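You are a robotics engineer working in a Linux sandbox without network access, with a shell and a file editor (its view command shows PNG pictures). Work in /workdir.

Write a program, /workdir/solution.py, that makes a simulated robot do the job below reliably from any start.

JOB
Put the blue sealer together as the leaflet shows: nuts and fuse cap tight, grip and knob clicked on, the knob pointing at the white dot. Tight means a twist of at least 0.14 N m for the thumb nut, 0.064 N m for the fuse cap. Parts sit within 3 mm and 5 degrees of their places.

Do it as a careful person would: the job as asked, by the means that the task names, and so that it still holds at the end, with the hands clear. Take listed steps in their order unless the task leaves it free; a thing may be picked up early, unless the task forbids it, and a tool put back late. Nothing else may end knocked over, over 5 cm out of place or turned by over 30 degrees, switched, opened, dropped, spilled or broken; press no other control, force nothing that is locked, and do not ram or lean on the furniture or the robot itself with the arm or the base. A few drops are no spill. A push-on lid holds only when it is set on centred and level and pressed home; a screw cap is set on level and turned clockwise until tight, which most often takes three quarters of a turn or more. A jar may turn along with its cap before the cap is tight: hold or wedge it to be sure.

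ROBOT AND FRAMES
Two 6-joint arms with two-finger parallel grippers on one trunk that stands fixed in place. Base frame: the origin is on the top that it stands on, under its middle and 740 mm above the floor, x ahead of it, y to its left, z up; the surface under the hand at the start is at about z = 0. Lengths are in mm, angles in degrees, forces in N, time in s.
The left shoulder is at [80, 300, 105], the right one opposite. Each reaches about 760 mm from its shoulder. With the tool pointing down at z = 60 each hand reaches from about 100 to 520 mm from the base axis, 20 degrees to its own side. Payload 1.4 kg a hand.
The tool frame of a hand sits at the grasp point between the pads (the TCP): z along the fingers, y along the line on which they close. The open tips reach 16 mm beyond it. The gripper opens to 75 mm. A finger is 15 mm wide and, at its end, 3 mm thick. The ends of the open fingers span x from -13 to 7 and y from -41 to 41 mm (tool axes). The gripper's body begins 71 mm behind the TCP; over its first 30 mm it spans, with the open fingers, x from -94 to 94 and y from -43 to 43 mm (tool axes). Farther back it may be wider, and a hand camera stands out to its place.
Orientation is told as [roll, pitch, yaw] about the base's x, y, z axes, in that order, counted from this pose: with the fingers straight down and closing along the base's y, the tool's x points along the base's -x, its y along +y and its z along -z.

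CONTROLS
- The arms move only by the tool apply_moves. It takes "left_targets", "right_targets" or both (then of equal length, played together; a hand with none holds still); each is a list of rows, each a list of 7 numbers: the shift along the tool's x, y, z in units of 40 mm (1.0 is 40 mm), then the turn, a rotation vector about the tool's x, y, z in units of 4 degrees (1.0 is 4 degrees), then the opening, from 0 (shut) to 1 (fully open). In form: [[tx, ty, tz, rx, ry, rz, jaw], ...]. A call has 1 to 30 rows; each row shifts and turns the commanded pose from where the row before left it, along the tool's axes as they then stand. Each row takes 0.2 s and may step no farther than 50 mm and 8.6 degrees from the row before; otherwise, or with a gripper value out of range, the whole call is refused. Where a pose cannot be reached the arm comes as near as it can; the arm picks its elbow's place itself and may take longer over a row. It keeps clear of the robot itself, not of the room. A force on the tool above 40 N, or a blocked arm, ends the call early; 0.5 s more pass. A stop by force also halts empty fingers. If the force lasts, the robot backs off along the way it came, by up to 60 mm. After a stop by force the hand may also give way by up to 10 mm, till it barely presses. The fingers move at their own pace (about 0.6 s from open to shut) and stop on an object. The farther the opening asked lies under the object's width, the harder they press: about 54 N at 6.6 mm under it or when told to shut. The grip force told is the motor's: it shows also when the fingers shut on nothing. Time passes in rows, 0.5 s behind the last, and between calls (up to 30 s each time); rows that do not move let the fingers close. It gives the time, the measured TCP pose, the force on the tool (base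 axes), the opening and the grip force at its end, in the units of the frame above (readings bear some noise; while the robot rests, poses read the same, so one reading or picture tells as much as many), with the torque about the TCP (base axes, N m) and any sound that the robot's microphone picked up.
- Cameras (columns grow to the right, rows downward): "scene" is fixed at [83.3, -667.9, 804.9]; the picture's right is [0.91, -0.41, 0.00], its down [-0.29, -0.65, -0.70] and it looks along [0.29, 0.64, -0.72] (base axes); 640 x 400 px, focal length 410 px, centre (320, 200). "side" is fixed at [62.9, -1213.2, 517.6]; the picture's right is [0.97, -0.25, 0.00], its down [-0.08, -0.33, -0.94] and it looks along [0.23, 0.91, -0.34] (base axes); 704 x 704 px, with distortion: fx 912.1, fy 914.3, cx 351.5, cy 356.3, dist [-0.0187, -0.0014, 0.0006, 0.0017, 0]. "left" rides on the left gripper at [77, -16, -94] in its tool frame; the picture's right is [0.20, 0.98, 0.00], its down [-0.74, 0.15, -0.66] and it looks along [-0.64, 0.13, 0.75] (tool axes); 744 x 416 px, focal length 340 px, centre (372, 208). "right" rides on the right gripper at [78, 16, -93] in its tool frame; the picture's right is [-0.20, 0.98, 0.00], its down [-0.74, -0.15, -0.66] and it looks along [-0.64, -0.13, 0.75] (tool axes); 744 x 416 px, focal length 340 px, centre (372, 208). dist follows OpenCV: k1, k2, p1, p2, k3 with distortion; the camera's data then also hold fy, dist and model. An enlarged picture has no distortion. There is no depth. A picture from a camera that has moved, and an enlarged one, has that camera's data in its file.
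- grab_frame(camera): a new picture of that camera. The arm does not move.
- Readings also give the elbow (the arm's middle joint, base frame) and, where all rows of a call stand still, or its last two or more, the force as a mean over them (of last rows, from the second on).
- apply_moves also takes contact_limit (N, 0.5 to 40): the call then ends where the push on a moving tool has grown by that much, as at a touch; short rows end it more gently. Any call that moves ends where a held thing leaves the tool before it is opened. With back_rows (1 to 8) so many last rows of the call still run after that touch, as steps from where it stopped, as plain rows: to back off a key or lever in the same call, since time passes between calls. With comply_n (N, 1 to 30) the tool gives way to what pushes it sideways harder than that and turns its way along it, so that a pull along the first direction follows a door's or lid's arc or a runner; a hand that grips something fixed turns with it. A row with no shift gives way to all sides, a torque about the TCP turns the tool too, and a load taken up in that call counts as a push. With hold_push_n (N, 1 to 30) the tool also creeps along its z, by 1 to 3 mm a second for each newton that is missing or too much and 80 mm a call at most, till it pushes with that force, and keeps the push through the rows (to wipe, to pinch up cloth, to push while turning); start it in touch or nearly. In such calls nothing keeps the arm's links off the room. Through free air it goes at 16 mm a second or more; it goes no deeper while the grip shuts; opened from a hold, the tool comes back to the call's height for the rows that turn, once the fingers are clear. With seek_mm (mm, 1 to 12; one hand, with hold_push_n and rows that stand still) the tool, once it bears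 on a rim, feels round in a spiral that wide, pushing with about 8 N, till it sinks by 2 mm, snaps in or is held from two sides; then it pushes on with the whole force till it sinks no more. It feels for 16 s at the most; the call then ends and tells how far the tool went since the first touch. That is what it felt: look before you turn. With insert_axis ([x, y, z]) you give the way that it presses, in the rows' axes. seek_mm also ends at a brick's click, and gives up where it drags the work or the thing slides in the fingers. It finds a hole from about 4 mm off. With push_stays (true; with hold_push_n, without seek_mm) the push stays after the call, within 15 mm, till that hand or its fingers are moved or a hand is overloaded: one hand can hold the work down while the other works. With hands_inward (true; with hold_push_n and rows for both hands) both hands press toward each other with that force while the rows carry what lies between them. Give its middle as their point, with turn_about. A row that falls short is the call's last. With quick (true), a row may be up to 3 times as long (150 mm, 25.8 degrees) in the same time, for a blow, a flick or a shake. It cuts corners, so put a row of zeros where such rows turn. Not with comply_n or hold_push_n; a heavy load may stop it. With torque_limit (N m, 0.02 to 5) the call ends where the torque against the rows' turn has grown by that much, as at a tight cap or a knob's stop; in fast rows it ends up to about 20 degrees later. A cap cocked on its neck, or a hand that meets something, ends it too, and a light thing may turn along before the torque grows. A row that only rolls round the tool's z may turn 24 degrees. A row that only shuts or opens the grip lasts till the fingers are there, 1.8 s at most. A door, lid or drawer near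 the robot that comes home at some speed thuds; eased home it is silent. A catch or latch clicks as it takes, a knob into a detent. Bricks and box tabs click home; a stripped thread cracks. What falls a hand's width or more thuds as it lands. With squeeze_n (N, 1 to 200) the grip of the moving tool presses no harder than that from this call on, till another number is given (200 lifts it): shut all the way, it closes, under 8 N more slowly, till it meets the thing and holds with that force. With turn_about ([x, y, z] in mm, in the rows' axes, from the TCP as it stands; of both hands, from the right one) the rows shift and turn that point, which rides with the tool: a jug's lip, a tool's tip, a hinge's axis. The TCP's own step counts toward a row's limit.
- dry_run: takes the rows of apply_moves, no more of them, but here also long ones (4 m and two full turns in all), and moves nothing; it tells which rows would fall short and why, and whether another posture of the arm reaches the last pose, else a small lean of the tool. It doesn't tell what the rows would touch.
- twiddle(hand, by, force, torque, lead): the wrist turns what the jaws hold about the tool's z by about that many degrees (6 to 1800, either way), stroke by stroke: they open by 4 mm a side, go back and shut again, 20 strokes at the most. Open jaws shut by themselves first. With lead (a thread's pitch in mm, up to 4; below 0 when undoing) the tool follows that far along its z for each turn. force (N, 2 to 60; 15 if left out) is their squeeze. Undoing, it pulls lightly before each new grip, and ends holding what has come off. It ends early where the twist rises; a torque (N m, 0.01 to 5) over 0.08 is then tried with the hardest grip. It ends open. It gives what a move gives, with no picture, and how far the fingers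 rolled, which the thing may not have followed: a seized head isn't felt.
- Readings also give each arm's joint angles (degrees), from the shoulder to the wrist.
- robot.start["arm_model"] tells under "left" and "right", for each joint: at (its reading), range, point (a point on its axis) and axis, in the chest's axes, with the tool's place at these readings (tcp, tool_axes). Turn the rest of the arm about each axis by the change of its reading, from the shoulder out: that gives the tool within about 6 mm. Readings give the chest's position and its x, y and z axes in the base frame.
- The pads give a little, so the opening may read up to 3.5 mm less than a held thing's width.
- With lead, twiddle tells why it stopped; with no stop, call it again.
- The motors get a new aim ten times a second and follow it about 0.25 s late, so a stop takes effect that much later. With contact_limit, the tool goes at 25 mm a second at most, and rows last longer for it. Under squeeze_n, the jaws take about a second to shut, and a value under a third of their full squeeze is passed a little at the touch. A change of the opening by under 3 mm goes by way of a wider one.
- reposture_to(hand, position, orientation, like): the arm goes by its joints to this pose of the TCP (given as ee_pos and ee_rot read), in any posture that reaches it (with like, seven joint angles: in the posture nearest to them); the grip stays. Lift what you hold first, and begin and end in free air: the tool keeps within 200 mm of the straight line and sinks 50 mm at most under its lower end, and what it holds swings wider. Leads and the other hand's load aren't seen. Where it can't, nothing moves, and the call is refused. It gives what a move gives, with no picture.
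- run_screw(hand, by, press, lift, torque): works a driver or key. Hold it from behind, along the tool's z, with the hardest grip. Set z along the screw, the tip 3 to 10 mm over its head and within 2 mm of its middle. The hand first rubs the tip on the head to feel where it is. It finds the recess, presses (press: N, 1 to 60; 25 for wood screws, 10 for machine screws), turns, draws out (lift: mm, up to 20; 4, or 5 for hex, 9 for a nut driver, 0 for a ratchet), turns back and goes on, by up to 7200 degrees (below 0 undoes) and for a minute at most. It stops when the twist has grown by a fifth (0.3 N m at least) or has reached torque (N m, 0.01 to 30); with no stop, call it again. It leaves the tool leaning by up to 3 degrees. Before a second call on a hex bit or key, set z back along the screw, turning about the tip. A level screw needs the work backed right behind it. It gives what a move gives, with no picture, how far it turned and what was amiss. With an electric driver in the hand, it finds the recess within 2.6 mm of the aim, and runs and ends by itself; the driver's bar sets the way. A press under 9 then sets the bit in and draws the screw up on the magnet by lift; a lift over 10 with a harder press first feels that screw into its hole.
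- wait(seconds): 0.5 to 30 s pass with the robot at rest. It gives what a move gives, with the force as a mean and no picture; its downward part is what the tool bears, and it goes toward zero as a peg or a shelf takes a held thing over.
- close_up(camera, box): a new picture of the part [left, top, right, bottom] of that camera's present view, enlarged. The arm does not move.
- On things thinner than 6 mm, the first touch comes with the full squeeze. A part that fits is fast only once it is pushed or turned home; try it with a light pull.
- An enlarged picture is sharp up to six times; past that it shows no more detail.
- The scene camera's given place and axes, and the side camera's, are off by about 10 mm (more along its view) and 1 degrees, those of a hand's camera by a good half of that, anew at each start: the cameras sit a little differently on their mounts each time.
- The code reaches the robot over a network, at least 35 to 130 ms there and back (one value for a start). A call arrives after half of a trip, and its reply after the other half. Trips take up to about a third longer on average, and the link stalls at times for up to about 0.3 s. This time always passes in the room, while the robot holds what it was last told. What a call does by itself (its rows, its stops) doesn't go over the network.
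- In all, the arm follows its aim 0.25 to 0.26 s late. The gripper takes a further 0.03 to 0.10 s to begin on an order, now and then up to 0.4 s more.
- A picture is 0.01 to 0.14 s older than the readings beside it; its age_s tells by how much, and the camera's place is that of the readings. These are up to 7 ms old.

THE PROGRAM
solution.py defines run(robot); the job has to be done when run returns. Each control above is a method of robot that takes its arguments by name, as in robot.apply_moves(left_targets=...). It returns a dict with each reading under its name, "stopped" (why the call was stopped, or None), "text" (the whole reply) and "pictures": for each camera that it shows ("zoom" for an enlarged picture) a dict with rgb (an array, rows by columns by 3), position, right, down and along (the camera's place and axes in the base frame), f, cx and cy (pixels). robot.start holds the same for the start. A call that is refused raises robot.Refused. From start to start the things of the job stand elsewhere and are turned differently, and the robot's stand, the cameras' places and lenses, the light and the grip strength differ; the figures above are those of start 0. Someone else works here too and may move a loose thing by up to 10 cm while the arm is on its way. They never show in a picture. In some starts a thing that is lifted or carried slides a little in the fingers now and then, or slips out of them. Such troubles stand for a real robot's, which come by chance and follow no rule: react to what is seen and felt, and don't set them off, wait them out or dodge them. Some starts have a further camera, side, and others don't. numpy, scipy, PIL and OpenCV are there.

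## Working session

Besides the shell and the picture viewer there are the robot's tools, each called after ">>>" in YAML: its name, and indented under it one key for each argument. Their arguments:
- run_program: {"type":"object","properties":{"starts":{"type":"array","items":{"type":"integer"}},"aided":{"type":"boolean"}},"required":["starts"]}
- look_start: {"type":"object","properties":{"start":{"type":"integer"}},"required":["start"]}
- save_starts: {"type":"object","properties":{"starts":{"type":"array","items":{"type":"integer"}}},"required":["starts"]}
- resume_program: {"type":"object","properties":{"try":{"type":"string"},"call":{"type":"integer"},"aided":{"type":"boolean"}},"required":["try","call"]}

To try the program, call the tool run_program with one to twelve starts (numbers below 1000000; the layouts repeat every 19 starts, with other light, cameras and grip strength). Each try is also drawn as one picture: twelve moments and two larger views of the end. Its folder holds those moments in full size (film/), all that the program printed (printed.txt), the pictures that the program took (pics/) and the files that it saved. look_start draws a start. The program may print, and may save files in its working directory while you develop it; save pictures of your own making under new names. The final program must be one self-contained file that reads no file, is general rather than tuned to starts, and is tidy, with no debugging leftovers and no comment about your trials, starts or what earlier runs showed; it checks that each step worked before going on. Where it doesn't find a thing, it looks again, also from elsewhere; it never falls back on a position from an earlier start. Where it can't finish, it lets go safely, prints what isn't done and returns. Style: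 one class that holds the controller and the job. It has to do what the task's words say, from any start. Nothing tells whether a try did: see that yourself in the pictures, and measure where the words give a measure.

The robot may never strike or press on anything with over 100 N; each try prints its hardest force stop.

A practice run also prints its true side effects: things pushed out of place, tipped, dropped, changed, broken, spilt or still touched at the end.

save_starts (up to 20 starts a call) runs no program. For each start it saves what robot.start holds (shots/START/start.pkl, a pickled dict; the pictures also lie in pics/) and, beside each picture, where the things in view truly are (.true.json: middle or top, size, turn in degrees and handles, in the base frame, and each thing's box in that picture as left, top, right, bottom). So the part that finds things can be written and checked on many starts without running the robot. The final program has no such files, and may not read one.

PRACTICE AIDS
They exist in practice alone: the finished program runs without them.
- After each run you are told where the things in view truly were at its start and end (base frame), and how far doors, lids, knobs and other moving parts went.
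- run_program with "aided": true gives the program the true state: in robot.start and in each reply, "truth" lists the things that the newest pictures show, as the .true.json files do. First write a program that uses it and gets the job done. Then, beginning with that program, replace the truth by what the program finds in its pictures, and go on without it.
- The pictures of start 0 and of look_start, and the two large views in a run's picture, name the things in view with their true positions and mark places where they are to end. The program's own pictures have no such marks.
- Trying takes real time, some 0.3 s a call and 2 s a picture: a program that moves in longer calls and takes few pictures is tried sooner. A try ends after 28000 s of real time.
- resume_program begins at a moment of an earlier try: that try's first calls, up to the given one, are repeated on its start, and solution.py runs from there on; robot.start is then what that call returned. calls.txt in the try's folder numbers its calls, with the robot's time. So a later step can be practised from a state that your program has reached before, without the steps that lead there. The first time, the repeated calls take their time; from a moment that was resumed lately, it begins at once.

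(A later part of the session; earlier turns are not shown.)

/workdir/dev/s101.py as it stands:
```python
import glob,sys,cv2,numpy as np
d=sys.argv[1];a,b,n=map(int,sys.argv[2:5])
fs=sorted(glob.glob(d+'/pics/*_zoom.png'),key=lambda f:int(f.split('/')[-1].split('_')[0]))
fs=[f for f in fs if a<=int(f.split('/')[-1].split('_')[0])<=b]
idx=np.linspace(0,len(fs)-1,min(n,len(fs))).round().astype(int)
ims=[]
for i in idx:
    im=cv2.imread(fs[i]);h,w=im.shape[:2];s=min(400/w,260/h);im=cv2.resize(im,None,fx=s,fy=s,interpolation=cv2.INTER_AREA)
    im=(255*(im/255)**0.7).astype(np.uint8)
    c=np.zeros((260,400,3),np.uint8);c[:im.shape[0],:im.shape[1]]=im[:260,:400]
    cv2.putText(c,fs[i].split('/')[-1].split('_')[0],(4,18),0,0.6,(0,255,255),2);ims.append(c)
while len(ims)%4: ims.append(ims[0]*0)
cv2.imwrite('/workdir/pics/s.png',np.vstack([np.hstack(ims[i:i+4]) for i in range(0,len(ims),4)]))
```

View /workdir/pics/s.png

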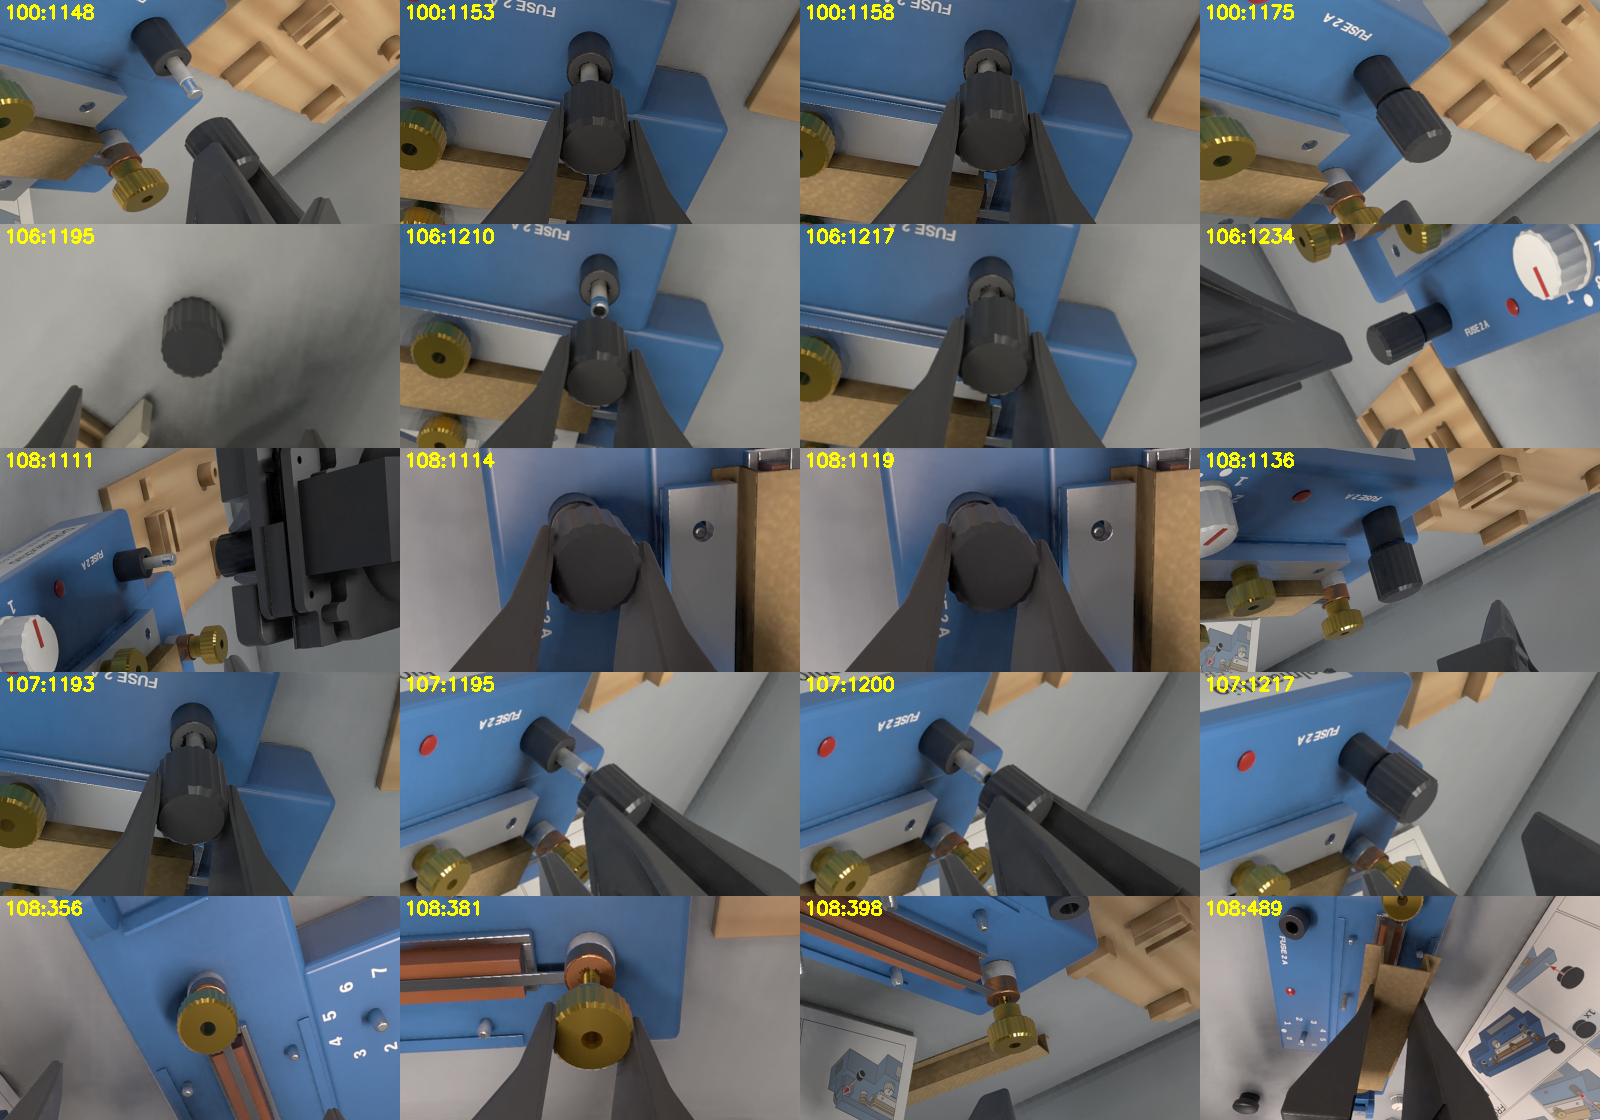

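```bash
cd /workdir/dev; python s101.py ../runs/029_start107 835 1010 8; cmp ../solution.py ../runs/029_start107/solution.py && echo "final in place"
```

```text
final in place
```

View /workdir/pics/s.png

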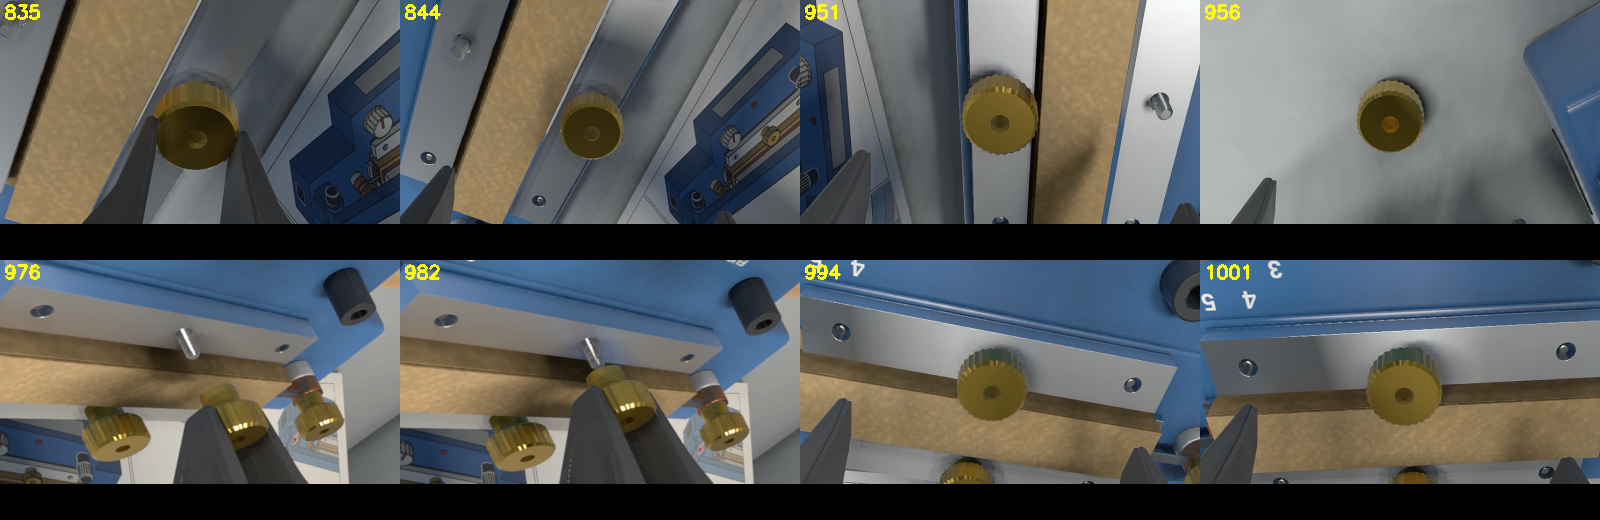

